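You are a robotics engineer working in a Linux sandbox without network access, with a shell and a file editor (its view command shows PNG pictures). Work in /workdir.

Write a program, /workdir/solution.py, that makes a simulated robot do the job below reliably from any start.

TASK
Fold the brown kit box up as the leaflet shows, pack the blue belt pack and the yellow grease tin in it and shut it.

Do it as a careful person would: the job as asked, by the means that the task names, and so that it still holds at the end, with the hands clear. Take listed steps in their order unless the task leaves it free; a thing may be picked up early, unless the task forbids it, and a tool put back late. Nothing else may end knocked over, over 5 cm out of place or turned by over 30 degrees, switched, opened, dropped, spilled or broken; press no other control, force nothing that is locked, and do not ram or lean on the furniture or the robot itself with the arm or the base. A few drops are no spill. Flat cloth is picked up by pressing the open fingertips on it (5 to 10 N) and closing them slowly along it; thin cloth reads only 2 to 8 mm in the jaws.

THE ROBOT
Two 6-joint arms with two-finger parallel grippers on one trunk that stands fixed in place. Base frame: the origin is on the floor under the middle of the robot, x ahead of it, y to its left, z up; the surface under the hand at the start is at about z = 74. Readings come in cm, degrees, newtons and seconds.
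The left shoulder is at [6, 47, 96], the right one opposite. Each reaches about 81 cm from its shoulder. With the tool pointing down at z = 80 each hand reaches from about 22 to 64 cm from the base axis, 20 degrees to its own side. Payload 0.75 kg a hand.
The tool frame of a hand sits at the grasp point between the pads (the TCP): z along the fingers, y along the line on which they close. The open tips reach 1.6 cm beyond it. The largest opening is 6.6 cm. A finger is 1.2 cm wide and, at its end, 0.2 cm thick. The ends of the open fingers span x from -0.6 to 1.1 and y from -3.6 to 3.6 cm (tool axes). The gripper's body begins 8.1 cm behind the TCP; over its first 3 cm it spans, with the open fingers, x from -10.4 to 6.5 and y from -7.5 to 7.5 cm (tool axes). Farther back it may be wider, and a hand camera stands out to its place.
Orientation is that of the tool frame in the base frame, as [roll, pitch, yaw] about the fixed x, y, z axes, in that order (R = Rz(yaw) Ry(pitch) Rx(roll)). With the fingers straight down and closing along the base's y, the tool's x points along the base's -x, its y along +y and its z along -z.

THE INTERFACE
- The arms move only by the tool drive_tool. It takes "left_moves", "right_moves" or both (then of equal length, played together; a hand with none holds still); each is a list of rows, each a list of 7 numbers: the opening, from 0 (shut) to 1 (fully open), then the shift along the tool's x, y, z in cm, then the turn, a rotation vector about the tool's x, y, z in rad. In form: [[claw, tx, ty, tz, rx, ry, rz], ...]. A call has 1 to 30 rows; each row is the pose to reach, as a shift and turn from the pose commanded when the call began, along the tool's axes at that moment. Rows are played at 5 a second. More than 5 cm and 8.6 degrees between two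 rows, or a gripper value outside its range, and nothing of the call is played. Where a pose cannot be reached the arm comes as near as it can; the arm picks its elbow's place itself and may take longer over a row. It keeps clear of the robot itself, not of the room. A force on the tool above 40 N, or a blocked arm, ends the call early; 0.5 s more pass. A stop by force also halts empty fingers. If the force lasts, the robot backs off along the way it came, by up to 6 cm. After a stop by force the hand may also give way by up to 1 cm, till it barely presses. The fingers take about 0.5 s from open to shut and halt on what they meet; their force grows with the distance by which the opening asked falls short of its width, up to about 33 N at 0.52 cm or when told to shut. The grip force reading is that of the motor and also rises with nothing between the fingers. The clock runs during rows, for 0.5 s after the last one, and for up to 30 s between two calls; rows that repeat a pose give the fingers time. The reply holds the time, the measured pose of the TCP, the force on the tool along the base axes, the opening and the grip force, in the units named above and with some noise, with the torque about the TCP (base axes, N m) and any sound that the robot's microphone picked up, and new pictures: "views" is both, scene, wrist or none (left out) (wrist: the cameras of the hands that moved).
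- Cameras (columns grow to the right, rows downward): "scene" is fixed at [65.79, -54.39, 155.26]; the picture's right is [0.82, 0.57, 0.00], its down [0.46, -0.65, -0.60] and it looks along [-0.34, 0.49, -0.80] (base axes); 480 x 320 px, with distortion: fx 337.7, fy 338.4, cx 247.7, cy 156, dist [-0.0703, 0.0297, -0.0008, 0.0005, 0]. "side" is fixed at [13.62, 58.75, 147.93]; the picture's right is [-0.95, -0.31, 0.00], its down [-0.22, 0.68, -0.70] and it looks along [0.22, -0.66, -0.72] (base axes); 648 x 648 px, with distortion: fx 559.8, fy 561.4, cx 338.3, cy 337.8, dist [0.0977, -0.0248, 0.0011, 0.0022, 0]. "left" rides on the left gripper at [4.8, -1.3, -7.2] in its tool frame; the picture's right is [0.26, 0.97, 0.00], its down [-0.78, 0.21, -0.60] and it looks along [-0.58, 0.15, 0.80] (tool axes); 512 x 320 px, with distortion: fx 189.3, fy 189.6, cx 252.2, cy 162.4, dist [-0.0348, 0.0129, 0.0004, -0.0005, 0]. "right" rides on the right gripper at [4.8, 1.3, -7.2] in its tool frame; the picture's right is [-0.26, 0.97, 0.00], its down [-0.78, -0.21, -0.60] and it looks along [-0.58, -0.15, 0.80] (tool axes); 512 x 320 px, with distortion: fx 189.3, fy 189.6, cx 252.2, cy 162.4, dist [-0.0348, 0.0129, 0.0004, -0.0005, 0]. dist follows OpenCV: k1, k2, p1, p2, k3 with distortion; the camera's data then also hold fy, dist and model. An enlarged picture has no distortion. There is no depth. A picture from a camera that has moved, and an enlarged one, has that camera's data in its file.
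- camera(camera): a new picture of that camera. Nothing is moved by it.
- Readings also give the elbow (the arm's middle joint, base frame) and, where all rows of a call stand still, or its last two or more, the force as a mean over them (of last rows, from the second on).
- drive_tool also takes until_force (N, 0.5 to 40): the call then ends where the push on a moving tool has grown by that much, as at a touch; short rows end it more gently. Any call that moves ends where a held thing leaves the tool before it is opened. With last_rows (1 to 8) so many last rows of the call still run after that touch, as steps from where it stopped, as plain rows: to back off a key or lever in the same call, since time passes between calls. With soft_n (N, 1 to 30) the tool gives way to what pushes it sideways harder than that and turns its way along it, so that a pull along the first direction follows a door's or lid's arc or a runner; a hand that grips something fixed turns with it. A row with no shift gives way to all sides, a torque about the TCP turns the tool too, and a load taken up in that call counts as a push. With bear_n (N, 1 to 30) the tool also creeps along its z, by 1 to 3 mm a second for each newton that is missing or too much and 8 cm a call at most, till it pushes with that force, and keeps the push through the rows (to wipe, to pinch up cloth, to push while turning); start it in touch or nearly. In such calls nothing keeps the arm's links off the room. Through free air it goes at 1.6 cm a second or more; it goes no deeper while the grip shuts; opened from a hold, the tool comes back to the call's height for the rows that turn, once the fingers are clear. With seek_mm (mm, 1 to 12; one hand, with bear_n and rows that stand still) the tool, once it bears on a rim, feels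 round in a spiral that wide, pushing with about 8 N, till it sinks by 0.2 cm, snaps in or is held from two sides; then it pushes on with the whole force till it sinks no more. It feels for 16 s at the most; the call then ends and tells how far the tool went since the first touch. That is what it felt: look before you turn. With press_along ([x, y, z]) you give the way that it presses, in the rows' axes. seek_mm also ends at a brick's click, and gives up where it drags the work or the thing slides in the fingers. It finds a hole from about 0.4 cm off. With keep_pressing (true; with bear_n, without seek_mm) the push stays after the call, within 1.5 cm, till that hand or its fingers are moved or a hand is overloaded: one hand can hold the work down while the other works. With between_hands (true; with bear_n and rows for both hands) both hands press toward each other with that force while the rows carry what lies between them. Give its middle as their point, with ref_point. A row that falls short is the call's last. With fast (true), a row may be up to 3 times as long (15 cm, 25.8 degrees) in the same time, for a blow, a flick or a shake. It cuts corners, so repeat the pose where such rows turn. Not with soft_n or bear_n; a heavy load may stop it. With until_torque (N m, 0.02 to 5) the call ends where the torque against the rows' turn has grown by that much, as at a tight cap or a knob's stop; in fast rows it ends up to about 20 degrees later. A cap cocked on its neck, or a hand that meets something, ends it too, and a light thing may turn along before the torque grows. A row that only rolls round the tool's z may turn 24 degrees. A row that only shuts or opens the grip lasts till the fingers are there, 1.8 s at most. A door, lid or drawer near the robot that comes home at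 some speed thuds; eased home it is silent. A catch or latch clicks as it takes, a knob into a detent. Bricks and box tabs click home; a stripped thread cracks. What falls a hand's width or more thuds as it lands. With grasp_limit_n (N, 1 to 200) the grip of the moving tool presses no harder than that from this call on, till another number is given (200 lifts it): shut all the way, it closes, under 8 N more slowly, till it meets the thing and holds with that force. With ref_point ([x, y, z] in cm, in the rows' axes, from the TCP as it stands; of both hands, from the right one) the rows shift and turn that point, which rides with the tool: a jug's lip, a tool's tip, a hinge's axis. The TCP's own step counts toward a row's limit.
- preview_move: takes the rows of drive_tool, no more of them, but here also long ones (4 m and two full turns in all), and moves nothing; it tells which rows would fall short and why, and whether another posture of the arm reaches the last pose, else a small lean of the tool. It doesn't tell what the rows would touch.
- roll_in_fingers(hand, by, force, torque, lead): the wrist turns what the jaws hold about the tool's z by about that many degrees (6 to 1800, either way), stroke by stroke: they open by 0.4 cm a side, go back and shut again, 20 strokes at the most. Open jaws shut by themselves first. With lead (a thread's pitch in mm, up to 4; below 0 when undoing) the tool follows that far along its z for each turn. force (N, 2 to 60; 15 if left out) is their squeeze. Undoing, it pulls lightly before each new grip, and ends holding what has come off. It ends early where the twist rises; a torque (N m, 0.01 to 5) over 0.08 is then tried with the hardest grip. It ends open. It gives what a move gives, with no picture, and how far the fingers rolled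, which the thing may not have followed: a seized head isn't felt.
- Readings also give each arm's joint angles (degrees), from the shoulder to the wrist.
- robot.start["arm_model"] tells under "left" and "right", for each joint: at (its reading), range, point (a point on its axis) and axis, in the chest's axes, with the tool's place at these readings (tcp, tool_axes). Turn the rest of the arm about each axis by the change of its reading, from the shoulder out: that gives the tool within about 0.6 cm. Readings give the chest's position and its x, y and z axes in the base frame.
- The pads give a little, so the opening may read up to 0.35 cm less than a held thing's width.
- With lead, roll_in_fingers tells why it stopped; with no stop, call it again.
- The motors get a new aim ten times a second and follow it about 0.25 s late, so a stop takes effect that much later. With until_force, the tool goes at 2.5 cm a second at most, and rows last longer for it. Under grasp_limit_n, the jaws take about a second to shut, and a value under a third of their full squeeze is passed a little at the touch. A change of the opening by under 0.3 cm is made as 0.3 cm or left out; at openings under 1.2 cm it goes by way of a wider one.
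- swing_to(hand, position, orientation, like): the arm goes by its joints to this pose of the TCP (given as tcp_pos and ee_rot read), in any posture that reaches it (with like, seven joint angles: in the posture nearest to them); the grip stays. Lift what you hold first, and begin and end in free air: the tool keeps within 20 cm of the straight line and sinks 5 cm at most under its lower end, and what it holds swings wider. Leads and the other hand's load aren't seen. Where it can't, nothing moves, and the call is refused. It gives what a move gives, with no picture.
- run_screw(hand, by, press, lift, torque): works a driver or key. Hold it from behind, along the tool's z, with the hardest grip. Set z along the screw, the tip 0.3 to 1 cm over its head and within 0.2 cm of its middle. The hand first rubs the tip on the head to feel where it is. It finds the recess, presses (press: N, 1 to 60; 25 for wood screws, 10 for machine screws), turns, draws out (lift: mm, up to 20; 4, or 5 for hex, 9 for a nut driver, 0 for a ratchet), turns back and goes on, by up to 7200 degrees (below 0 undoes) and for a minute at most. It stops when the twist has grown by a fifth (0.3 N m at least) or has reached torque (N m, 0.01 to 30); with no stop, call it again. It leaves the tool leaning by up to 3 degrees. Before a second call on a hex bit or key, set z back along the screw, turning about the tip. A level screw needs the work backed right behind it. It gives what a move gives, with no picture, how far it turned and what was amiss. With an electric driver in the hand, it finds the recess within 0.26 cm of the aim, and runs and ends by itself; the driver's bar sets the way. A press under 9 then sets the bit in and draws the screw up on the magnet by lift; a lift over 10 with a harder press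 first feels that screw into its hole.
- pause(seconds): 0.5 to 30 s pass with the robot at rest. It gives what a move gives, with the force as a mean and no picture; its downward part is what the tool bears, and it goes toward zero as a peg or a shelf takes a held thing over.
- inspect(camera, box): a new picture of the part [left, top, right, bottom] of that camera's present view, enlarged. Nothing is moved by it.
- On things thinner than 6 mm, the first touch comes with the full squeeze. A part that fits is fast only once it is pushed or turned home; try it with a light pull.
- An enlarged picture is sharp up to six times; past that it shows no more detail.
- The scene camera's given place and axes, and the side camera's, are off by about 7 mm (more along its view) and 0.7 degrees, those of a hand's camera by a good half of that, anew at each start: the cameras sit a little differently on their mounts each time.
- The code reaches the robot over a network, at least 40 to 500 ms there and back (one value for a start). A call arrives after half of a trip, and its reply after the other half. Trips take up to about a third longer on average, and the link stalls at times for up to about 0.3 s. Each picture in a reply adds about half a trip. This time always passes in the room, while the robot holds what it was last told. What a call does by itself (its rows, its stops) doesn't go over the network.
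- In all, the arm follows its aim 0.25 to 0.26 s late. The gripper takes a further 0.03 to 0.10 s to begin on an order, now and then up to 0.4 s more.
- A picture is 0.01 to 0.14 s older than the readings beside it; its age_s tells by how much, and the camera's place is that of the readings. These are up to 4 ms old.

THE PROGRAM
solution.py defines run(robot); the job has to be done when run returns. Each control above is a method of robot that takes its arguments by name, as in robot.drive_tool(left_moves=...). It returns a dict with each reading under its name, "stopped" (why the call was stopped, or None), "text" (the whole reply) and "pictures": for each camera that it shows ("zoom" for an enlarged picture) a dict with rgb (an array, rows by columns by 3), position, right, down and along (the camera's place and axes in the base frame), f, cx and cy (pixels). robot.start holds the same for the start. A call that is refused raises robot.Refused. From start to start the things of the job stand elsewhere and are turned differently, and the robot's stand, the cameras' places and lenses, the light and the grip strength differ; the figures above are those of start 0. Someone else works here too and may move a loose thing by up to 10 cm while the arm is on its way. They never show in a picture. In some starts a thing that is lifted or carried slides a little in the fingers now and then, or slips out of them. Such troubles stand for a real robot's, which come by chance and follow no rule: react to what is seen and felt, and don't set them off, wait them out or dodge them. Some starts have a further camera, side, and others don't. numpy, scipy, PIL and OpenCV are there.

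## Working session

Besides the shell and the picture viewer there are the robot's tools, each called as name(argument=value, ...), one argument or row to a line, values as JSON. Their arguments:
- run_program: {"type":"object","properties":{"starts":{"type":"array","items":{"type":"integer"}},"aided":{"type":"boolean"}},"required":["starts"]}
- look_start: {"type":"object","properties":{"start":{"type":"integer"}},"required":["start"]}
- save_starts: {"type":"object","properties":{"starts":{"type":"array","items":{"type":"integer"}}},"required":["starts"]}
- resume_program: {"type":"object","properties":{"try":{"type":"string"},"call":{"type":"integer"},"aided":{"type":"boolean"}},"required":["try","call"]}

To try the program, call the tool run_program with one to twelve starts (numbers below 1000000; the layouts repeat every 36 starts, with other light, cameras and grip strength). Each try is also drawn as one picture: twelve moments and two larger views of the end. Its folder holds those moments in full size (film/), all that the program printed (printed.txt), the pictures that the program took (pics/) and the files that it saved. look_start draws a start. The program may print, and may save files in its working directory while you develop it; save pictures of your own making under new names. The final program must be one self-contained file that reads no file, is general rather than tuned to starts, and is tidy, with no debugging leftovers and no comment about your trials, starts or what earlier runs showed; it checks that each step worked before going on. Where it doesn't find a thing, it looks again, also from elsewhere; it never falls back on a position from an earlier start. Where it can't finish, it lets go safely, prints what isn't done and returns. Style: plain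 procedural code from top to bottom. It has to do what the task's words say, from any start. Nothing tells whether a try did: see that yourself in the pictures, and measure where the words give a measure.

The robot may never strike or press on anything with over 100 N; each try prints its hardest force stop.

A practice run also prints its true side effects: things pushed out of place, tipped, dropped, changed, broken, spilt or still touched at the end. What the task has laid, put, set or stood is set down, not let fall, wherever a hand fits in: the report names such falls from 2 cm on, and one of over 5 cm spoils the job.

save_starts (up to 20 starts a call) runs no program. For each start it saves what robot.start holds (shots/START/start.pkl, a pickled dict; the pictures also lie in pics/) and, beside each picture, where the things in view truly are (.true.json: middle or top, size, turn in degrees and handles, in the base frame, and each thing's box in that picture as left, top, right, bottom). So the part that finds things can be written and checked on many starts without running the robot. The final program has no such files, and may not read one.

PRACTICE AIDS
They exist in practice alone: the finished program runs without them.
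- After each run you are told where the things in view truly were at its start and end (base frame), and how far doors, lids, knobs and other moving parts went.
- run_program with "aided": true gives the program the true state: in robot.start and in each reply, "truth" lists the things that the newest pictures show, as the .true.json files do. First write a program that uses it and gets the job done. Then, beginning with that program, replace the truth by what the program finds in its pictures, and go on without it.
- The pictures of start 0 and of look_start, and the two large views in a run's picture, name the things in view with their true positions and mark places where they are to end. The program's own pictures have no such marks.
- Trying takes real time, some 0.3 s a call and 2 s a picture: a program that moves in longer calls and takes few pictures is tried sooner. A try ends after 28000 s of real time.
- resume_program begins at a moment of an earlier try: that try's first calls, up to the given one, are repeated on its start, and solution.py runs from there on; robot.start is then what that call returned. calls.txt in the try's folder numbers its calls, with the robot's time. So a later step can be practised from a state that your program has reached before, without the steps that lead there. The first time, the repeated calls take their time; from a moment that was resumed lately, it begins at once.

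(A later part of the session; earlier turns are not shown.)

run_program(
  starts=[2025,2027,2034,2043,2016,2023,2044,2038],
)

```text
start 2025: the program ran to its end; ended at 1381 s after 500 calls; force stops 1, the hardest at 40 N; side effects: none; picture: runs/122_start2025/film.png
truly, at the start (base frame, cm): brown kit box middle [35.9, 12.3, 74.1], turned 47.0 degrees; blue belt pack middle [51.9, -17.9, 75.0], turned 48.0 degrees; brown kit box inside top [35.8, 12.5, 74.3], turned 47.0 degrees; yellow grease tin middle [59.2, -9.0, 75.0], turned 153.0 degrees; brown kit box right side middle [44.0, 21.0, 74.1], turned to -0.0 degrees (shut 90.0, open 0.0); brown kit box right back ear middle [36.5, 28.0, 74.1], turned to 0.0 degrees (shut 90.0, open 0.0); brown kit box back wall middle [28.4, 19.4, 74.1], turned to -0.0 degrees (shut 90.0, open 0.0); brown kit box right lid wing middle [28.2, 34.1, 74.1], turned to 0.0 degrees (shut 90.0, open 0.0); brown kit box right front ear middle [51.5, 14.0, 74.1], turned to -0.0 degrees (shut 90.0, open 0.0); brown kit box lid middle [21.2, 26.0, 74.1], turned to 0.0 degrees (shut 90.0, open 0.0); brown kit box front wall middle [43.5, 5.3, 74.1], turned to -0.0 degrees (shut 90.0, open 0.0); brown kit box left side middle [27.9, 3.7, 74.1], turned to -0.0 degrees (shut 90.0, open 0.0); brown kit box left back ear middle [20.4, 10.7, 74.1], turned to 0.0 degrees (shut 90.0, open 0.0); brown kit box wall top middle [45.7, 3.3, 74.1], turned to -0.0 degrees (shut 90.0, open 0.0); folded orange t-shirt middle [68.9, -85.0, 76.9], turned -134.0 degrees; leaflet middle [55.0, 43.7, 87.3], turned -48.0 degrees
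truly, at the end (base frame, cm): brown kit box middle [40.1, -2.0, 74.1], turned -170.0 degrees; blue belt pack middle [36.9, -4.2, 75.3], turned 100.0 degrees; brown kit box inside top [40.1, -2.1, 74.3], turned -170.0 degrees; yellow grease tin middle [43.1, -2.2, 75.3], turned 142.0 degrees; leaflet middle [55.0, 43.7, 87.3], turned -48.0 degrees; brown kit box right back ear middle [35.3, -10.3, 76.8], turned to 89.5 degrees (shut 90.0, open 0.0); brown kit box back wall middle [41.5, -9.6, 76.8], turned to 87.6 degrees (shut 90.0, open 0.0); brown kit box wall top middle [38.8, 5.3, 79.4], turned to 94.4 degrees (shut 90.0, open 0.0); brown kit box front wall middle [38.7, 5.6, 76.8], turned to 89.5 degrees (shut 90.0, open 0.0); brown kit box right front ear middle [32.7, 4.2, 76.8], turned to 89.6 degrees (shut 90.0, open 0.0); brown kit box inner wall middle [38.9, 4.9, 76.8], turned to 84.8 degrees (shut 90.0, open 0.0); brown kit box right lid wing middle [31.6, -3.9, 77.4], turned to 90.0 degrees (shut 90.0, open 0.0); brown kit box lid flap middle [39.0, 4.5, 77.2], turned to 87.1 degrees (shut 90.0, open 0.0); sticky notes middle [33.0, 66.2, 74.5], turned -57.0 degrees; brown kit box left front ear middle [44.9, 6.4, 76.8], turned to 89.6 degrees (shut 90.0, open 0.0); brown kit box right side middle [31.1, -3.6, 76.8], turned to 90.1 degrees (shut 90.0, open 0.0)
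truly, parts that move: brown kit box right side turns from 90 (shut) to 0 (open) degrees: -0 at the start, -0 to 161.8 on the way, 90.1 at the end; brown kit box right back ear turns from 90 (shut) to 0 (open) degrees: 0 at the start, -78.9 to 172 on the way, 89.5 at the end; brown kit box back wall turns from 90 (shut) to 0 (open) degrees: -0 at the start, -1 to 90.5 on the way, 87.6 at the end; brown kit box right lid wing turns from 90 (shut) to 0 (open) degrees: 0 at the start, 0 to 172 on the way, 90 at the end; brown kit box right front ear turns from 90 (shut) to 0 (open) degrees: -0 at the start, -78.9 to 172 on the way, 89.6 at the end; brown kit box lid turns from 90 (shut) to 0 (open) degrees: 0 at the start, -0.4 to 92.6 on the way, 92.6 at the end; brown kit box front wall turns from 90 (shut) to 0 (open) degrees: -0 at the start, -0.2 to 90.1 on the way, 89.5 at the end; brown kit box left side turns from 90 (shut) to 0 (open) degrees: -0 at the start, -0 to 160.7 on the way, 89.8 at the end
Trying again, since a hand was stopped in row 6 (left hand): the force on the tool passed its limit at 40 N (the readings are from after the stop); the commanded pose is now the measured one
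The box is folded, packed and shut.

start 2027: the program ran to its end; ended at 1505 s after 552 calls; force stops 0; side effects: none; picture: runs/122_start2027/film.png
truly, at the start (base frame, cm): brown kit box middle [28.1, 11.2, 74.1], turned 14.0 degrees; blue belt pack middle [51.6, -0.8, 75.0], turned -88.0 degrees; brown kit box inside top [28.1, 11.4, 74.3], turned 14.0 degrees; yellow grease tin middle [54.1, 21.7, 75.0], turned -114.0 degrees; leaflet middle [57.1, 42.7, 87.3], turned -44.0 degrees; brown kit box right lid wing middle [33.6, 33.6, 74.1], turned to 0.0 degrees (shut 90.0, open 0.0); brown kit box front wall middle [30.6, 1.2, 74.1], turned to -0.0 degrees (shut 90.0, open 0.0); brown kit box wall top middle [31.3, -1.7, 74.1], turned to -0.0 degrees (shut 90.0, open 0.0); brown kit box inner wall middle [32.1, -4.6, 74.1], turned to -0.0 degrees (shut 90.0, open 0.0); brown kit box right back ear middle [37.1, 24.0, 74.1], turned to 0.0 degrees (shut 90.0, open 0.0); brown kit box left front ear middle [19.1, -1.6, 74.1], turned to -0.0 degrees (shut 90.0, open 0.0); brown kit box right front ear middle [42.1, 4.1, 74.1], turned to -0.0 degrees (shut 90.0, open 0.0); brown kit box left side middle [16.7, 8.3, 74.1], turned to -0.0 degrees (shut 90.0, open 0.0); brown kit box right side middle [39.6, 14.1, 74.1], turned to -0.0 degrees (shut 90.0, open 0.0); brown kit box lid middle [23.3, 30.7, 74.1], turned to 0.0 degrees (shut 90.0, open 0.0); brown kit box lid flap middle [21.0, 39.8, 74.1], turned to 0.0 degrees (shut 90.0, open 0.0)
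truly, at the end (base frame, cm): brown kit box middle [35.8, -4.0, 74.1], turned -157.0 degrees; blue belt pack middle [39.7, -2.8, 75.3], turned 113.0 degrees; brown kit box inside top [35.9, -4.1, 74.3], turned -157.0 degrees; yellow grease tin middle [33.8, -6.2, 75.3], turned 69.0 degrees; brown kit box right back ear middle [33.0, -13.1, 76.8], turned to 89.5 degrees (shut 90.0, open 0.0); leaflet middle [57.1, 42.7, 87.3], turned -44.0 degrees; brown kit box back wall middle [38.9, -11.1, 76.8], turned to 87.7 degrees (shut 90.0, open 0.0); brown kit box right lid wing middle [28.1, -7.7, 77.2], turned to 93.1 degrees (shut 90.0, open 0.0); brown kit box right side middle [27.4, -7.5, 76.8], turned to 89.8 degrees (shut 90.0, open 0.0); brown kit box lid middle [36.1, -4.6, 79.2], turned to 94.2 degrees (shut 90.0, open 0.0); brown kit box wall top middle [33.0, 2.8, 79.4], turned to 94.4 degrees (shut 90.0, open 0.0); brown kit box left front ear middle [38.7, 5.2, 76.8], turned to 89.6 degrees (shut 90.0, open 0.0); brown kit box front wall middle [32.9, 3.1, 76.8], turned to 89.5 degrees (shut 90.0, open 0.0); brown kit box inner wall middle [33.1, 2.5, 76.8], turned to 84.9 degrees (shut 90.0, open 0.0); brown kit box lid flap middle [33.3, 2.1, 76.8], turned to 85.6 degrees (shut 90.0, open 0.0); brown kit box right front ear middle [27.3, 0.4, 76.8], turned to 89.6 degrees (shut 90.0, open 0.0)
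truly, parts that move: brown kit box right lid wing turns from 90 (shut) to 0 (open) degrees: 0 at the start, 0 to 172 on the way, 93.1 at the end; brown kit box front wall turns from 90 (shut) to 0 (open) degrees: -0 at the start, -0.1 to 90.5 on the way, 89.5 at the end; brown kit box wall top turns from 90 (shut) to 0 (open) degrees: -0 at the start, -0 to 97.8 on the way, 94.4 at the end; brown kit box inner wall turns from 90 (shut) to 0 (open) degrees: -0 at the start, -0 to 107.6 on the way, 84.9 at the end; brown kit box right back ear turns from 90 (shut) to 0 (open) degrees: 0 at the start, -78.2 to 172 on the way, 89.5 at the end; brown kit box left front ear turns from 90 (shut) to 0 (open) degrees: -0 at the start, -77.4 to 172 on the way, 89.6 at the end; brown kit box right front ear turns from 90 (shut) to 0 (open) degrees: -0 at the start, -78.3 to 172 on the way, 89.6 at the end; brown kit box left side turns from 90 (shut) to 0 (open) degrees: -0 at the start, -0 to 160.9 on the way, 89.8 at the end
The box is folded, packed and shut.

start 2034: the program ran to its end; ended at 1346 s after 472 calls; force stops 0; side effects: none; picture: runs/122_start2034/film.png
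truly, at the start (base frame, cm): brown kit box middle [33.6, 12.9, 74.1], turned 31.0 degrees; blue belt pack middle [56.6, -14.5, 75.0], turned 172.0 degrees; brown kit box inside top [33.5, 13.0, 74.3], turned 31.0 degrees; yellow grease tin middle [58.0, 6.9, 75.0], turned -154.0 degrees; brown kit box back wall middle [28.2, 21.7, 74.1], turned to -0.0 degrees (shut 90.0, open 0.0); folded orange t-shirt middle [61.8, -77.9, 76.9], turned -134.0 degrees; brown kit box right side middle [43.7, 19.0, 74.1], turned to 0.0 degrees (shut 90.0, open 0.0); brown kit box left side middle [23.5, 6.7, 74.1], turned to 0.0 degrees (shut 90.0, open 0.0); brown kit box right back ear middle [38.3, 27.8, 74.1], turned to 0.0 degrees (shut 90.0, open 0.0); brown kit box left back ear middle [18.2, 15.5, 74.1], turned to 0.0 degrees (shut 90.0, open 0.0); brown kit box front wall middle [38.9, 4.0, 74.1], turned to -0.0 degrees (shut 90.0, open 0.0); brown kit box lid middle [23.1, 30.1, 74.1], turned to 0.0 degrees (shut 90.0, open 0.0); folded orange t-shirt middle [61.7, -79.1, 74.9], turned -136.0 degrees; leaflet middle [54.0, 32.9, 87.3], turned -45.0 degrees; brown kit box wall top middle [40.5, 1.5, 74.1], turned to -0.0 degrees (shut 90.0, open 0.0); brown kit box right lid wing middle [32.1, 35.9, 74.1], turned to 0.0 degrees (shut 90.0, open 0.0)
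truly, at the end (base frame, cm): brown kit box middle [40.5, -7.9, 74.1], turned -167.0 degrees; blue belt pack middle [43.5, -6.4, 75.3], turned 102.0 degrees; brown kit box inside top [40.5, -8.1, 74.3], turned -167.0 degrees; yellow grease tin middle [38.0, -8.5, 75.3], turned 82.0 degrees; leaflet middle [54.0, 32.9, 87.3], turned -45.0 degrees; brown kit box right back ear middle [36.0, -16.5, 76.8], turned to 90.3 degrees (shut 90.0, open 0.0); brown kit box back wall middle [42.2, -15.5, 76.8], turned to 87.7 degrees (shut 90.0, open 0.0); brown kit box right lid wing middle [32.1, -10.3, 77.4], turned to 89.6 degrees (shut 90.0, open 0.0); brown kit box right side middle [31.6, -10.0, 76.8], turned to 89.8 degrees (shut 90.0, open 0.0); brown kit box lid middle [40.6, -8.6, 79.5], turned to 92.2 degrees (shut 90.0, open 0.0); brown kit box left back ear middle [48.2, -13.7, 76.8], turned to 90.4 degrees (shut 90.0, open 0.0); brown kit box right front ear middle [32.8, -2.2, 76.8], turned to 89.6 degrees (shut 90.0, open 0.0); brown kit box left lid wing middle [48.9, -6.4, 77.4], turned to 94.6 degrees (shut 90.0, open 0.0); brown kit box wall top middle [38.8, -0.8, 79.4], turned to 94.2 degrees (shut 90.0, open 0.0); brown kit box lid flap middle [39.0, -1.6, 77.3], turned to 87.5 degrees (shut 90.0, open 0.0); brown kit box left side middle [49.4, -5.9, 76.8], turned to 90.4 degrees (shut 90.0, open 0.0)
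truly, parts that move: brown kit box back wall turns from 90 (shut) to 0 (open) degrees: -0 at the start, -0.7 to 90.5 on the way, 87.7 at the end; brown kit box right side turns from 90 (shut) to 0 (open) degrees: 0 at the start, 0 to 161.5 on the way, 89.8 at the end; brown kit box left side turns from 90 (shut) to 0 (open) degrees: 0 at the start, 0 to 161.6 on the way, 90.4 at the end; brown kit box right back ear turns from 90 (shut) to 0 (open) degrees: 0 at the start, -78.9 to 172 on the way, 90.3 at the end; brown kit box left back ear turns from 90 (shut) to 0 (open) degrees: 0 at the start, -78.8 to 172 on the way, 90.4 at the end; brown kit box front wall turns from 90 (shut) to 0 (open) degrees: -0 at the start, -0.1 to 90.5 on the way, 89.5 at the end; brown kit box lid turns from 90 (shut) to 0 (open) degrees: 0 at the start, -0.3 to 92.2 on the way, 92.2 at the end; brown kit box wall top turns from 90 (shut) to 0 (open) degrees: -0 at the start, -0 to 96.5 on the way, 94.2 at the end
The box is folded, packed and shut.

start 2043: the program ran to its end; ended at 1340 s after 488 calls; force stops 2, the hardest at 40 N; side effects: none; picture: runs/122_start2043/film.png
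truly, at the start (base frame, cm): brown kit box middle [31.3, 17.6, 74.1], turned 56.0 degrees; blue belt pack middle [54.1, -18.8, 75.0], turned -51.0 degrees; brown kit box inside top [31.2, 17.7, 74.3], turned 56.0 degrees; yellow grease tin middle [50.7, -5.8, 75.0], turned -143.0 degrees; brown kit box right side middle [37.9, 27.4, 74.1], turned to 0.0 degrees (shut 90.0, open 0.0); brown kit box front wall middle [39.9, 11.8, 74.1], turned to -0.0 degrees (shut 90.0, open 0.0); brown kit box right front ear middle [46.4, 21.6, 74.1], turned to -0.0 degrees (shut 90.0, open 0.0); brown kit box left front ear middle [33.2, 2.1, 74.1], turned to -0.0 degrees (shut 90.0, open 0.0); brown kit box wall top middle [42.3, 10.2, 74.1], turned to -0.0 degrees (shut 90.0, open 0.0); brown kit box inner wall middle [44.8, 8.5, 74.1], turned to -0.0 degrees (shut 90.0, open 0.0); brown kit box right back ear middle [29.4, 33.1, 74.1], turned to 0.0 degrees (shut 90.0, open 0.0); brown kit box back wall middle [22.8, 23.4, 74.1], turned to -0.0 degrees (shut 90.0, open 0.0); brown kit box left side middle [24.7, 7.8, 74.1], turned to 0.0 degrees (shut 90.0, open 0.0); brown kit box left back ear middle [16.2, 13.6, 74.1], turned to 0.0 degrees (shut 90.0, open 0.0); brown kit box lid middle [14.6, 28.9, 74.1], turned to 0.0 degrees (shut 90.0, open 0.0); brown kit box right lid wing middle [20.4, 38.0, 74.1], turned to 0.0 degrees (shut 90.0, open 0.0)
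truly, at the end (base frame, cm): brown kit box middle [44.5, -5.5, 74.1], turned -174.0 degrees; blue belt pack middle [40.8, -6.9, 75.3], turned 97.0 degrees; brown kit box inside top [44.5, -5.6, 74.3], turned -174.0 degrees; yellow grease tin middle [47.8, -6.4, 75.3], turned 119.0 degrees; brown kit box right back ear middle [39.1, -13.4, 76.8], turned to 89.5 degrees (shut 90.0, open 0.0); brown kit box back wall middle [45.3, -13.2, 76.8], turned to 87.7 degrees (shut 90.0, open 0.0); brown kit box right lid wing middle [36.0, -6.8, 77.2], turned to 93.6 degrees (shut 90.0, open 0.0); brown kit box right side middle [35.4, -6.4, 76.8], turned to 90.2 degrees (shut 90.0, open 0.0); brown kit box lid middle [44.6, -6.2, 79.3], turned to 93.7 degrees (shut 90.0, open 0.0); brown kit box left back ear middle [51.4, -12.1, 76.7], turned to 89.6 degrees (shut 90.0, open 0.0); leaflet middle [68.1, 37.9, 87.3], turned -48.0 degrees; brown kit box wall top middle [43.8, 1.8, 79.4], turned to 94.5 degrees (shut 90.0, open 0.0); brown kit box right front ear middle [37.6, 1.2, 76.8], turned to 89.6 degrees (shut 90.0, open 0.0); brown kit box front wall middle [43.7, 2.2, 76.8], turned to 89.5 degrees (shut 90.0, open 0.0); brown kit box inner wall middle [43.8, 1.5, 76.8], turned to 84.7 degrees (shut 90.0, open 0.0); brown kit box lid flap middle [43.8, 1.0, 76.9], turned to 86.1 degrees (shut 90.0, open 0.0)
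truly, parts that move: brown kit box right side turns from 90 (shut) to 0 (open) degrees: 0 at the start, 0 to 160.9 on the way, 90.2 at the end; brown kit box front wall turns from 90 (shut) to 0 (open) degrees: -0 at the start, -0 to 90.5 on the way, 89.5 at the end; brown kit box right front ear turns from 90 (shut) to 0 (open) degrees: -0 at the start, -77.7 to 172 on the way, 89.6 at the end; brown kit box left front ear turns from 90 (shut) to 0 (open) degrees: -0 at the start, -78.9 to 172 on the way, 89.6 at the end; brown kit box wall top turns from 90 (shut) to 0 (open) degrees: -0 at the start, -0 to 97.5 on the way, 94.5 at the end; brown kit box inner wall turns from 90 (shut) to 0 (open) degrees: -0 at the start, -0 to 109.1 on the way, 84.7 at the end; brown kit box right back ear turns from 90 (shut) to 0 (open) degrees: 0 at the start, -77.7 to 172 on the way, 89.5 at the end; brown kit box back wall turns from 90 (shut) to 0 (open) degrees: -0 at the start, -1.3 to 90.5 on the way, 87.7 at the end
Trying again, since a hand was stopped in row 25 (left hand): the force on the tool passed its limit at 40 N (the readings are from after the stop); the commanded pose is now the measured one
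Trying again, since a hand was stopped in row 30 (left hand): the force on the tool passed its limit at 40 N (the readings are from after the stop); the commanded pose is now the measured one
The box is folded, packed and shut.

start 2016: the program ran to its end; ended at 1307 s after 506 calls; force stops 1, the hardest at 40 N; side effects: none; picture: runs/122_start2016/film.png
truly, at the start (base frame, cm): brown kit box middle [44.4, 8.2, 74.1], turned 176.0 degrees; blue belt pack middle [38.4, -34.8, 75.0], turned -54.0 degrees; brown kit box inside top [44.4, 8.1, 74.3], turned 176.0 degrees; yellow grease tin middle [24.2, -13.8, 75.0], turned -62.0 degrees; brown kit box right side middle [32.6, 9.1, 74.1], turned to -0.0 degrees (shut 90.0, open 0.0); brown kit box right back ear middle [31.9, -1.2, 74.1], turned to 0.0 degrees (shut 90.0, open 0.0); brown kit box back wall middle [43.7, -2.1, 74.1], turned to -0.0 degrees (shut 90.0, open 0.0); brown kit box right front ear middle [33.4, 19.3, 74.1], turned to -0.0 degrees (shut 90.0, open 0.0); brown kit box front wall middle [45.1, 18.5, 74.1], turned to -0.0 degrees (shut 90.0, open 0.0); brown kit box wall top middle [45.4, 21.5, 74.1], turned to -0.0 degrees (shut 90.0, open 0.0); brown kit box right lid wing middle [32.3, -11.4, 74.1], turned to 0.0 degrees (shut 90.0, open 0.0); brown kit box inner wall middle [45.6, 24.4, 74.1], turned to -0.0 degrees (shut 90.0, open 0.0); brown kit box lid middle [43.0, -11.9, 74.1], turned to 0.0 degrees (shut 90.0, open 0.0); brown kit box left side middle [56.2, 7.4, 74.1], turned to -0.0 degrees (shut 90.0, open 0.0); brown kit box lid flap middle [42.3, -21.2, 74.1], turned to 0.0 degrees (shut 90.0, open 0.0); brown kit box left back ear middle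 [55.5, -2.8, 74.1], turned to 0.0 degrees (shut 90.0, open 0.0)
truly, at the end (base frame, cm): brown kit box middle [36.0, -2.2, 74.1], turned -161.0 degrees; blue belt pack middle [32.9, -4.2, 75.3], turned 110.0 degrees; brown kit box inside top [36.1, -2.3, 74.3], turned -161.0 degrees; yellow grease tin middle [39.0, -1.5, 75.3], turned -147.0 degrees; brown kit box right back ear middle [32.6, -11.2, 76.8], turned to 89.5 degrees (shut 90.0, open 0.0); brown kit box wall top middle [33.6, 4.8, 79.4], turned to 94.5 degrees (shut 90.0, open 0.0); brown kit box back wall middle [38.6, -9.5, 76.8], turned to 87.6 degrees (shut 90.0, open 0.0); brown kit box left front ear middle [39.5, 6.8, 76.8], turned to 89.6 degrees (shut 90.0, open 0.0); brown kit box front wall middle [33.5, 5.1, 76.8], turned to 89.5 degrees (shut 90.0, open 0.0); brown kit box inner wall middle [33.7, 4.4, 76.8], turned to 84.7 degrees (shut 90.0, open 0.0); brown kit box right lid wing middle [27.9, -5.4, 77.4], turned to 89.2 degrees (shut 90.0, open 0.0); brown kit box lid flap middle [33.9, 4.0, 77.2], turned to 87.1 degrees (shut 90.0, open 0.0); brown kit box right side middle [27.4, -5.2, 76.8], turned to 90.6 degrees (shut 90.0, open 0.0); brown kit box right front ear middle [27.8, 2.7, 76.8], turned to 89.6 degrees (shut 90.0, open 0.0); brown kit box lid middle [36.3, -2.9, 79.4], turned to 92.6 degrees (shut 90.0, open 0.0); brown kit box left back ear middle [44.3, -7.1, 76.8], turned to 89.5 degrees (shut 90.0, open 0.0)
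truly, parts that move: brown kit box right side turns from 90 (shut) to 0 (open) degrees: -0 at the start, -0 to 161.1 on the way, 90.6 at the end; brown kit box right back ear turns from 90 (shut) to 0 (open) degrees: 0 at the start, -78.9 to 172 on the way, 89.5 at the end; brown kit box back wall turns from 90 (shut) to 0 (open) degrees: -0 at the start, -1.2 to 90.5 on the way, 87.6 at the end; brown kit box right front ear turns from 90 (shut) to 0 (open) degrees: -0 at the start, -78.9 to 172 on the way, 89.6 at the end; brown kit box front wall turns from 90 (shut) to 0 (open) degrees: -0 at the start, -0 to 90 on the way, 89.5 at the end; brown kit box wall top turns from 90 (shut) to 0 (open) degrees: -0 at the start, -0.1 to 96.9 on the way, 94.5 at the end; brown kit box right lid wing turns from 90 (shut) to 0 (open) degrees: 0 at the start, 0 to 171.5 on the way, 89.2 at the end; brown kit box inner wall turns from 90 (shut) to 0 (open) degrees: -0 at the start, -0 to 109.6 on the way, 84.7 at the end
Trying again, since a hand was stopped in row 2 (right hand): the force on the tool passed its limit at 40 N (the readings are from after the stop); the commanded pose is now the measured one
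The box is folded, packed and shut.

start 2023: the program ran to its end; ended at 1279 s after 452 calls; force stops 0; side effects: none; picture: runs/122_start2023/film.png
truly, at the start (base frame, cm): brown kit box middle [35.5, 13.8, 74.1], turned -154.0 degrees; blue belt pack middle [31.5, -36.7, 75.0], turned -64.0 degrees; brown kit box inside top [35.6, 13.7, 74.3], turned -154.0 degrees; yellow grease tin middle [40.2, -25.7, 75.0], turned -74.0 degrees; brown kit box back wall middle [40.0, 4.5, 74.1], turned to -0.0 degrees (shut 90.0, open 0.0); brown kit box right back ear middle [29.3, -0.5, 74.1], turned to 0.0 degrees (shut 90.0, open 0.0); brown kit box right side middle [24.8, 8.7, 74.1], turned to -0.0 degrees (shut 90.0, open 0.0); brown kit box lid middle [44.2, -4.3, 74.1], turned to 0.0 degrees (shut 90.0, open 0.0); brown kit box left back ear middle [50.6, 9.7, 74.1], turned to 0.0 degrees (shut 90.0, open 0.0); brown kit box front wall middle [31.0, 23.1, 74.1], turned to -0.0 degrees (shut 90.0, open 0.0); brown kit box left side middle [46.1, 18.9, 74.1], turned to -0.0 degrees (shut 90.0, open 0.0); brown kit box right lid wing middle [34.7, -9.3, 74.1], turned to 0.0 degrees (shut 90.0, open 0.0); brown kit box right front ear middle [20.4, 17.9, 74.1], turned to -0.0 degrees (shut 90.0, open 0.0); brown kit box wall top middle [29.7, 25.8, 74.1], turned to -0.0 degrees (shut 90.0, open 0.0); brown kit box left lid wing middle [54.0, 0.0, 74.1], turned to 0.0 degrees (shut 90.0, open 0.0); brown kit box left front ear middle [41.7, 28.2, 74.1], turned to -0.0 degrees (shut 90.0, open 0.0)
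truly, at the end (base frame, cm): brown kit box middle [35.2, 0.8, 74.1], turned -153.0 degrees; blue belt pack middle [32.5, -1.5, 75.3], turned 118.0 degrees; brown kit box inside top [35.3, 0.7, 74.3], turned -153.0 degrees; yellow grease tin middle [38.5, 1.6, 75.3], turned 119.0 degrees; brown kit box wall top middle [31.9, 7.3, 79.4], turned to 94.5 degrees (shut 90.0, open 0.0); brown kit box left front ear middle [37.4, 10.2, 76.8], turned to 89.6 degrees (shut 90.0, open 0.0); brown kit box right back ear middle [33.1, -8.6, 76.8], turned to 89.5 degrees (shut 90.0, open 0.0); brown kit box front wall middle [31.7, 7.6, 76.8], turned to 89.5 degrees (shut 90.0, open 0.0); brown kit box inner wall middle [32.0, 7.0, 76.8], turned to 84.7 degrees (shut 90.0, open 0.0); brown kit box lid flap middle [32.3, 6.6, 76.7], turned to 85.3 degrees (shut 90.0, open 0.0); brown kit box back wall middle [38.8, -6.1, 76.8], turned to 87.7 degrees (shut 90.0, open 0.0); brown kit box right front ear middle [26.3, 4.5, 76.8], turned to 89.6 degrees (shut 90.0, open 0.0); brown kit box right lid wing middle [27.8, -3.5, 77.1], turned to 92.2 degrees (shut 90.0, open 0.0); brown kit box right side middle [27.1, -3.4, 76.8], turned to 89.8 degrees (shut 90.0, open 0.0); brown kit box left side middle [43.4, 5.0, 76.8], turned to 90.4 degrees (shut 90.0, open 0.0); brown kit box left lid wing middle [43.2, 4.4, 77.1], turned to 88.4 degrees (shut 90.0, open 0.0)
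truly, parts that move: brown kit box back wall turns from 90 (shut) to 0 (open) degrees: -0 at the start, -1.4 to 90.5 on the way, 87.7 at the end; brown kit box right back ear turns from 90 (shut) to 0 (open) degrees: 0 at the start, -77.8 to 172 on the way, 89.5 at the end; brown kit box right side turns from 90 (shut) to 0 (open) degrees: -0 at the start, -0 to 160.9 on the way, 89.8 at the end; brown kit box lid turns from 90 (shut) to 0 (open) degrees: 0 at the start, -0.5 to 94.5 on the way, 94.5 at the end; brown kit box left back ear turns from 90 (shut) to 0 (open) degrees: 0 at the start, -78.4 to 172 on the way, 89.5 at the end; brown kit box front wall turns from 90 (shut) to 0 (open) degrees: -0 at the start, -0.1 to 90.3 on the way, 89.5 at the end; brown kit box left side turns from 90 (shut) to 0 (open) degrees: -0 at the start, -0 to 161.1 on the way, 90.4 at the end; brown kit box right lid wing turns from 90 (shut) to 0 (open) degrees: 0 at the start, 0 to 172 on the way, 92.2 at the end
The box is folded, packed and shut.

start 2044: the program ran to its end; ended at 1271 s after 414 calls; force stops 0; side effects: none; picture: runs/122_start2044/film.png
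truly, at the start (base frame, cm): brown kit box middle [39.4, 16.9, 74.1], turned -175.0 degrees; blue belt pack middle [39.7, -25.0, 75.0], turned 94.0 degrees; brown kit box inside top [39.4, 16.7, 74.3], turned -175.0 degrees; yellow grease tin middle [47.9, -22.4, 75.0], turned -57.0 degrees; brown kit box right side middle [27.6, 15.9, 74.1], turned to -0.0 degrees (shut 90.0, open 0.0); brown kit box right back ear middle [28.5, 5.7, 74.1], turned to 0.0 degrees (shut 90.0, open 0.0); brown kit box back wall middle [40.2, 6.6, 74.1], turned to -0.0 degrees (shut 90.0, open 0.0); brown kit box right lid wing middle [30.4, -4.4, 74.1], turned to 0.0 degrees (shut 90.0, open 0.0); brown kit box lid flap middle [41.8, -12.5, 74.1], turned to 0.0 degrees (shut 90.0, open 0.0); brown kit box lid middle [41.0, -3.2, 74.1], turned to 0.0 degrees (shut 90.0, open 0.0); brown kit box right front ear middle [26.8, 26.1, 74.1], turned to -0.0 degrees (shut 90.0, open 0.0); brown kit box front wall middle [38.5, 27.2, 74.1], turned to -0.0 degrees (shut 90.0, open 0.0); brown kit box left side middle [51.1, 17.9, 74.1], turned to -0.0 degrees (shut 90.0, open 0.0); brown kit box wall top middle [38.3, 30.2, 74.1], turned to -0.0 degrees (shut 90.0, open 0.0); brown kit box left back ear middle [52.0, 7.7, 74.1], turned to 0.0 degrees (shut 90.0, open 0.0); brown kit box inner wall middle [38.0, 33.1, 74.1], turned to -0.0 degrees (shut 90.0, open 0.0)
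truly, at the end (base frame, cm): brown kit box middle [32.8, -5.4, 74.1], turned -26.0 degrees; blue belt pack middle [29.2, -4.0, 75.3], turned 64.0 degrees; brown kit box inside top [32.9, -5.2, 74.3], turned -26.0 degrees; yellow grease tin middle [35.8, -6.4, 75.3], turned -85.0 degrees; brown kit box wall top middle [29.6, -12.0, 79.4], turned to 93.2 degrees (shut 90.0, open 0.0); brown kit box right front ear middle [35.2, -14.7, 76.8], turned to 89.6 degrees (shut 90.0, open 0.0); brown kit box front wall middle [29.5, -12.3, 76.8], turned to 89.5 degrees (shut 90.0, open 0.0); brown kit box inner wall middle [29.8, -11.7, 76.8], turned to 86.0 degrees (shut 90.0, open 0.0); brown kit box lid flap middle [30.0, -11.3, 76.6], turned to 84.9 degrees (shut 90.0, open 0.0); brown kit box left front ear middle [24.0, -9.3, 76.8], turned to 89.6 degrees (shut 90.0, open 0.0); brown kit box right side middle [41.1, -9.4, 76.8], turned to 89.7 degrees (shut 90.0, open 0.0); brown kit box right lid wing middle [40.9, -8.8, 77.1], turned to 89.4 degrees (shut 90.0, open 0.0); brown kit box lid middle [33.1, -4.8, 79.1], turned to 94.9 degrees (shut 90.0, open 0.0); brown kit box left back ear middle [30.4, 3.9, 76.8], turned to 89.5 degrees (shut 90.0, open 0.0); brown kit box left lid wing middle [25.3, -1.2, 77.1], turned to 93.8 degrees (shut 90.0, open 0.0); brown kit box left side middle [24.6, -1.4, 76.8], turned to 89.8 degrees (shut 90.0, open 0.0)
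truly, parts that move: brown kit box right side turns from 90 (shut) to 0 (open) degrees: -0 at the start, -0 to 160.9 on the way, 89.7 at the end; brown kit box right back ear turns from 90 (shut) to 0 (open) degrees: 0 at the start, -77.2 to 172 on the way, 89.5 at the end; brown kit box back wall turns from 90 (shut) to 0 (open) degrees: -0 at the start, -0.9 to 90.6 on the way, 87.8 at the end; brown kit box right lid wing turns from 90 (shut) to 0 (open) degrees: 0 at the start, 0 to 172 on the way, 89.4 at the end; brown kit box lid flap turns from 90 (shut) to 0 (open) degrees: 0 at the start, 0 to 134.4 on the way, 84.9 at the end; brown kit box lid turns from 90 (shut) to 0 (open) degrees: 0 at the start, -0.3 to 94.9 on the way, 94.9 at the end; brown kit box right front ear turns from 90 (shut) to 0 (open) degrees: -0 at the start, -77.3 to 172 on the way, 89.6 at the end; brown kit box front wall turns from 90 (shut) to 0 (open) degrees: -0 at the start, -0 to 90.8 on the way, 89.5 at the end
The box is folded, packed and shut.

start 2038: the program ran to its end; ended at 1225 s after 460 calls; force stops 0; side effects: none; picture: runs/122_start2038/film.png
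truly, at the start (base frame, cm): brown kit box middle [32.1, 0.4, 74.1], turned -10.0 degrees; blue belt pack middle [28.0, -29.4, 75.0], turned 70.0 degrees; brown kit box inside top [32.2, 0.6, 74.3], turned -10.0 degrees; yellow grease tin middle [52.3, -18.4, 75.0], turned 13.0 degrees; brown kit box back wall middle [34.0, 10.6, 74.1], turned to -0.0 degrees (shut 90.0, open 0.0); brown kit box right side middle [43.8, -1.7, 74.1], turned to 0.0 degrees (shut 90.0, open 0.0); brown kit box right back ear middle [45.6, 8.4, 74.1], turned to 0.0 degrees (shut 90.0, open 0.0); brown kit box left side middle [20.5, 2.5, 74.1], turned to 0.0 degrees (shut 90.0, open 0.0); brown kit box left back ear middle [22.3, 12.6, 74.1], turned to 0.0 degrees (shut 90.0, open 0.0); brown kit box lid middle [35.7, 20.2, 74.1], turned to 0.0 degrees (shut 90.0, open 0.0); brown kit box front wall middle [30.3, -9.7, 74.1], turned to -0.0 degrees (shut 90.0, open 0.0); brown kit box right lid wing middle [46.3, 18.6, 74.1], turned to 0.0 degrees (shut 90.0, open 0.0); brown kit box right front ear middle [41.9, -11.8, 74.1], turned to -0.0 degrees (shut 90.0, open 0.0); brown kit box wall top middle [29.8, -12.7, 74.1], turned to -0.0 degrees (shut 90.0, open 0.0); brown kit box left lid wing middle [25.2, 22.4, 74.1], turned to 0.0 degrees (shut 90.0, open 0.0); brown kit box left front ear middle [18.7, -7.6, 74.1], turned to -0.0 degrees (shut 90.0, open 0.0)
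truly, at the end (base frame, cm): brown kit box middle [35.2, 14.6, 74.1], turned -12.0 degrees; blue belt pack middle [31.7, 15.2, 75.3], turned 79.0 degrees; yellow grease tin middle [38.9, 14.2, 75.3], turned -85.0 degrees; brown kit box left back ear middle [30.7, 23.1, 76.8], turned to 89.5 degrees (shut 90.0, open 0.0); brown kit box back wall middle [36.9, 22.2, 76.8], turned to 87.6 degrees (shut 90.0, open 0.0); brown kit box left lid wing middle [26.8, 16.9, 77.4], turned to 89.7 degrees (shut 90.0, open 0.0); brown kit box lid middle [35.3, 15.3, 79.4], turned to 92.4 degrees (shut 90.0, open 0.0); brown kit box left side middle [26.2, 16.6, 76.8], turned to 89.8 degrees (shut 90.0, open 0.0); brown kit box right lid wing middle [43.8, 13.1, 77.4], turned to 89.0 degrees (shut 90.0, open 0.0); brown kit box wall top middle [33.6, 7.4, 79.4], turned to 93.8 degrees (shut 90.0, open 0.0); brown kit box right side middle [44.1, 12.7, 76.8], turned to 90.5 degrees (shut 90.0, open 0.0); brown kit box lid flap middle [33.8, 8.3, 77.2], turned to 87.3 degrees (shut 90.0, open 0.0); brown kit box inner wall middle [33.7, 7.8, 76.8], turned to 85.5 degrees (shut 90.0, open 0.0); brown kit box front wall middle [33.5, 7.1, 76.8], turned to 89.5 degrees (shut 90.0, open 0.0); brown kit box right front ear middle [39.7, 6.1, 76.8], turned to 89.6 degrees (shut 90.0, open 0.0); leaflet middle [62.5, 16.1, 87.3], turned -87.0 degrees
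truly, parts that move: brown kit box back wall turns from 90 (shut) to 0 (open) degrees: -0 at the start, -0.6 to 90.5 on the way, 87.6 at the end; brown kit box right side turns from 90 (shut) to 0 (open) degrees: 0 at the start, 0 to 153.6 on the way, 90.5 at the end; brown kit box right back ear turns from 90 (shut) to 0 (open) degrees: 0 at the start, -51.4 to 172 on the way, 89.5 at the end; brown kit box left side turns from 90 (shut) to 0 (open) degrees: 0 at the start, 0 to 161.8 on the way, 89.8 at the end; brown kit box left back ear turns from 90 (shut) to 0 (open) degrees: 0 at the start, -78.9 to 172 on the way, 89.5 at the end; brown kit box lid turns from 90 (shut) to 0 (open) degrees: 0 at the start, -0.2 to 92.4 on the way, 92.4 at the end; brown kit box front wall turns from 90 (shut) to 0 (open) degrees: -0 at the start, -0 to 90.5 on the way, 89.5 at the end; brown kit box right lid wing turns from 90 (shut) to 0 (open) degrees: 0 at the start, 0 to 172 on the way, 89 at the end
The box is folded, packed and shut.
```

```bash
cd /workdir && python3 - <<'EOF'
import glob,cv2,numpy as np
ims=[]
for d in sorted(glob.glob('runs/12[12]_*')):
    f=sorted(glob.glob(d+'/pics/*.png'),key=lambda f:int(f.split('/')[-1].split('_')[0]))[-1]
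    im=cv2.imread(f); cv2.putText(im,d.split('start')[1]+' '+f.split('/')[-1],(5,20),0,0.6,(0,255,255),2); ims.append(im)
cv2.imwrite('v/ends.png',np.vstack([np.hstack(ims[i:i+3]) for i in range(0,12,3)]))
EOF
```

```text
(no output)
```

View /workdir/v/ends.png

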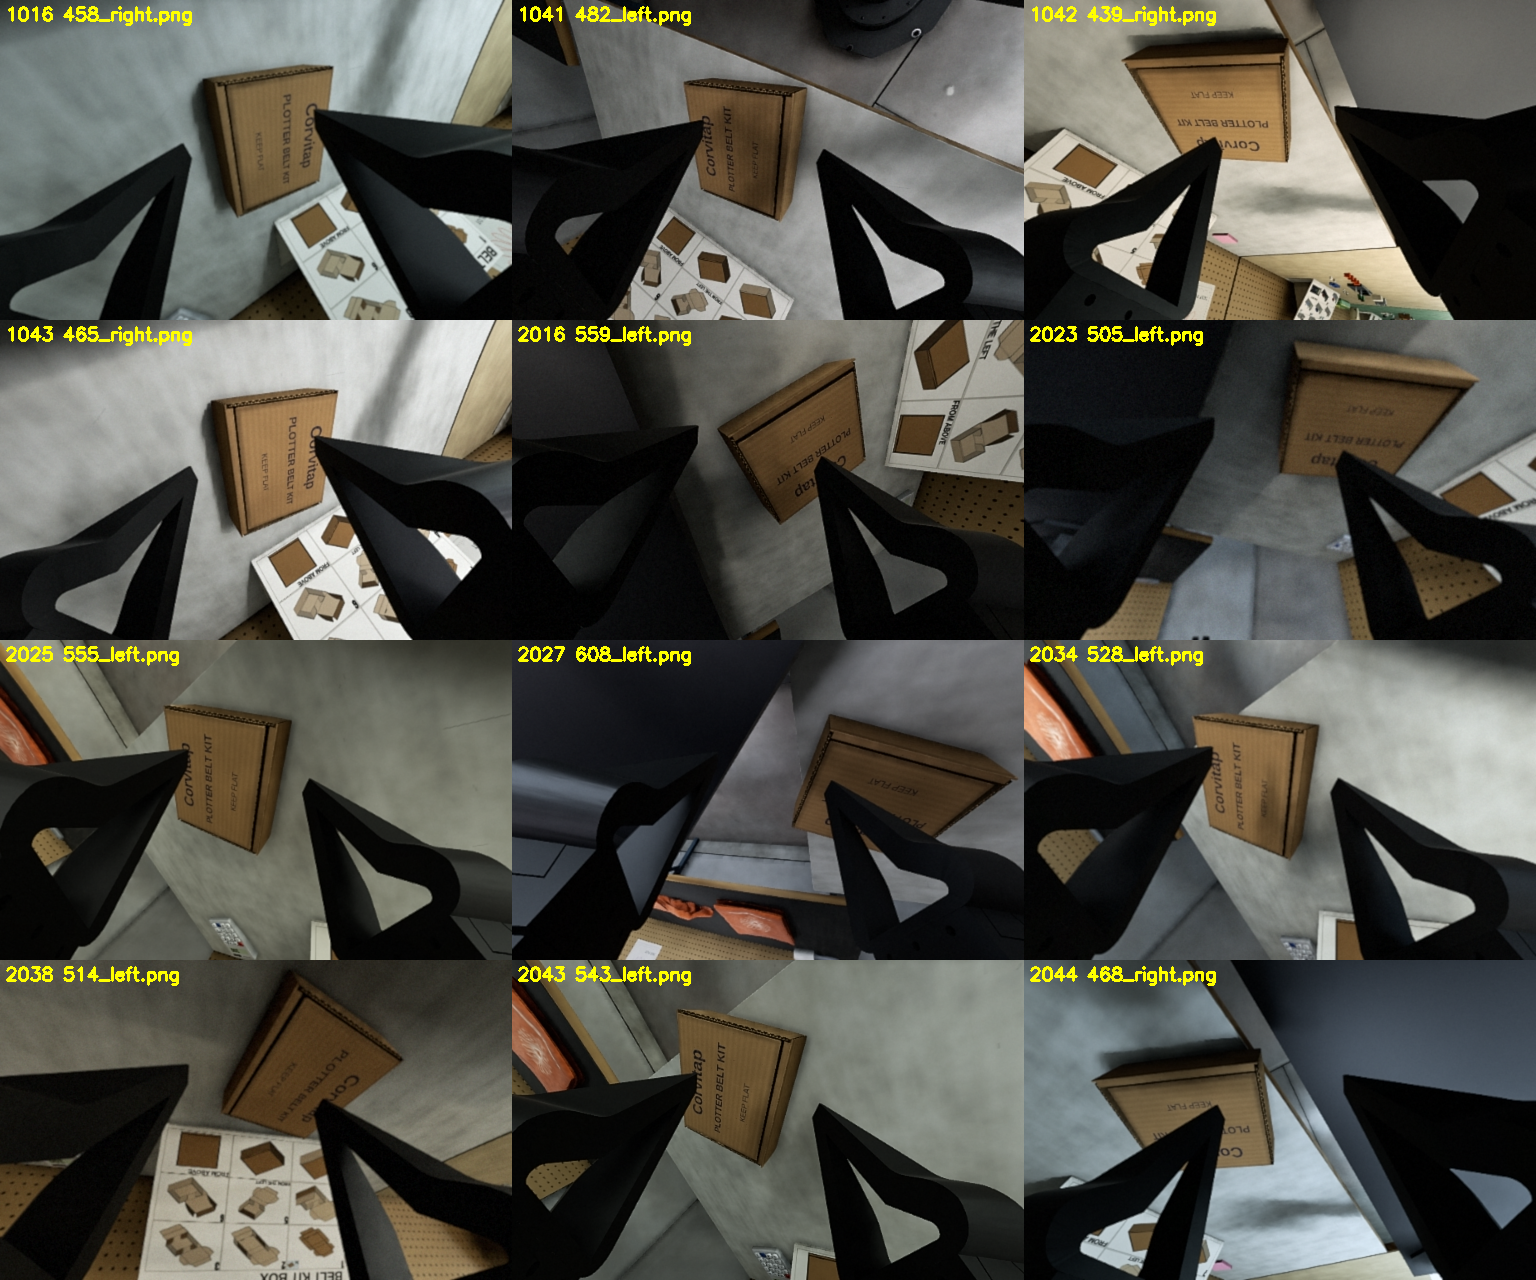

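```bash
cd /workdir && python3 - <<'EOF'
import glob,cv2,numpy as np
rows=[]
for s in (2027,2016):
    f=cv2.imread(f'runs/122_start{s}/film.png'); rows.append(f[600:1000])
cv2.imwrite('v/a.png',np.vstack(rows))
EOF
sed -n 1,75p src/h_shift.py
```

```text
# ---------------------------------------------------------------- sliding the box

DRAG_FORCE = 11
TRUNK = 10  # card that is pushed under the robot's plate must stay this far ahead
EASY = 2.3  # for a plan that costs more, a better place is sought for the box
SPAN = vec(1, 1, 22)  # how far the card's ends go for each change of its pose
DRAG_PLACES = {"floor": FLOOR_PLACES, "back": LID_PLACES, "front": grid((-6, 0, 6), (-10.3, -16.3))}
CHANCE = np.random.default_rng(0)


def slide_poses(goals, pace=0.8):
    """The poses that the box passes on straight slides to each of some goals in turn."""
    return np.vstack([np.linspace(a, b, int(length((b - a) * SPAN) / pace) + 2)
                      for a, b in zip([now.box, *goals], goals)])


def along_slide(points, goals):
    """Where points of the box frame are at some moments of such slides."""
    poses = slide_poses(goals, 3)
    return points @ np.swapaxes(rot_z(poses[:, 2]), 1, 2) + (poses * (1, 1, 0) + UP * TABLE)[:, None]


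def rim_points():
    return folded(RIM_PANEL, RIM, now.angles)[::2, 0]


def slide_is_clear(rim, goals, things):
    """Whether the card slides without nearing the leaflet, the robot, the table's edge or a loose thing,
    and without straying to the back of the table, where other things stand."""
    points = along_slide(rim, goals)
    gaps = [leaflet_gap(points), points[..., 0] - TRUNK, np.where(rim[:, 2] > SLOT, plate_gap(points), np.inf),
            table_gap(along_slide(np.zeros((1, 3)), goals)) - 8,
            (now.leaflet.foot - points) @ now.table.inward[:, 0] + 6]
    gaps = np.array([gap.min(1) for gap in gaps + [thing_gap(thing, points) for thing in things]])
    return (gaps >= np.minimum(gaps[:, :1] - 0.2, 1.3)).all()


def straight_slide():
    anywhere = vec(39, 0, now.box[2]) + CHANCE.uniform(-1, 1, 3) * (14, 24, 1.3)
    return [now.box + (anywhere - now.box) * CHANCE.choice((0.3, 1, 1))]


def roundabout_slide():
    """A slide in two legs that turns the box a long way round."""
    swing = CHANCE.uniform(1.3, 3.8) * CHANCE.choice((1, -1))
    return [vec(*CHANCE.uniform((28, -24), (53, 16)), now.box[2] + share * swing)
            for share in (CHANCE.uniform(0, 0.7), 1)]


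def best_slide(jobs, later, things, bound, propose=straight_slide):
    """Search by chance, far and wide and then round the best find, for a slide after which one of some jobs
    is easy, and as many of the others and the later ones as can be."""
    def consider(goals, total=0.5):
        total += length(np.diff([now.box, *goals], axis=0) * SPAN).sum() / 30
        if total >= best.cost or not slide_is_clear(rim, goals, things):
            return False
        limit = min(3 * EASY, 1 + (best.cost - total) / 2)
        plans = sorted((choose(job, goals[-1], things, max(limit, EASY)) for job in jobs), key=lambda plan: plan.cost)
        total += 2 * max(0, plans[0].cost - 1) if plans[0].hand else np.inf
        total += sum(0.6 * np.clip(plan.cost - 1, 0, EASY - 1) for plan in plans[1:])
        for job in later:
            if total < best.cost:
                total += 0.4 * max(0, choose(job, goals[-1], things, EASY).cost - 1)
        if total < best.cost:
            best.cost, best.goals, best.plan = total, goals, plans[0]
        return True

    rim, best, tried = rim_points(), SimpleNamespace(cost=bound, goals=[]), 0
    consider([now.box], 0)
    for _ in range(4000):
        tried += consider(propose())
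        if tried > (80 if best.goals else 400):
            break
    for spread in np.geomspace(5, 0.7, 60) if best.goals else ():
        consider([goal + CHANCE.normal(0, spread, 3) / SPAN for goal in best.goals])
```

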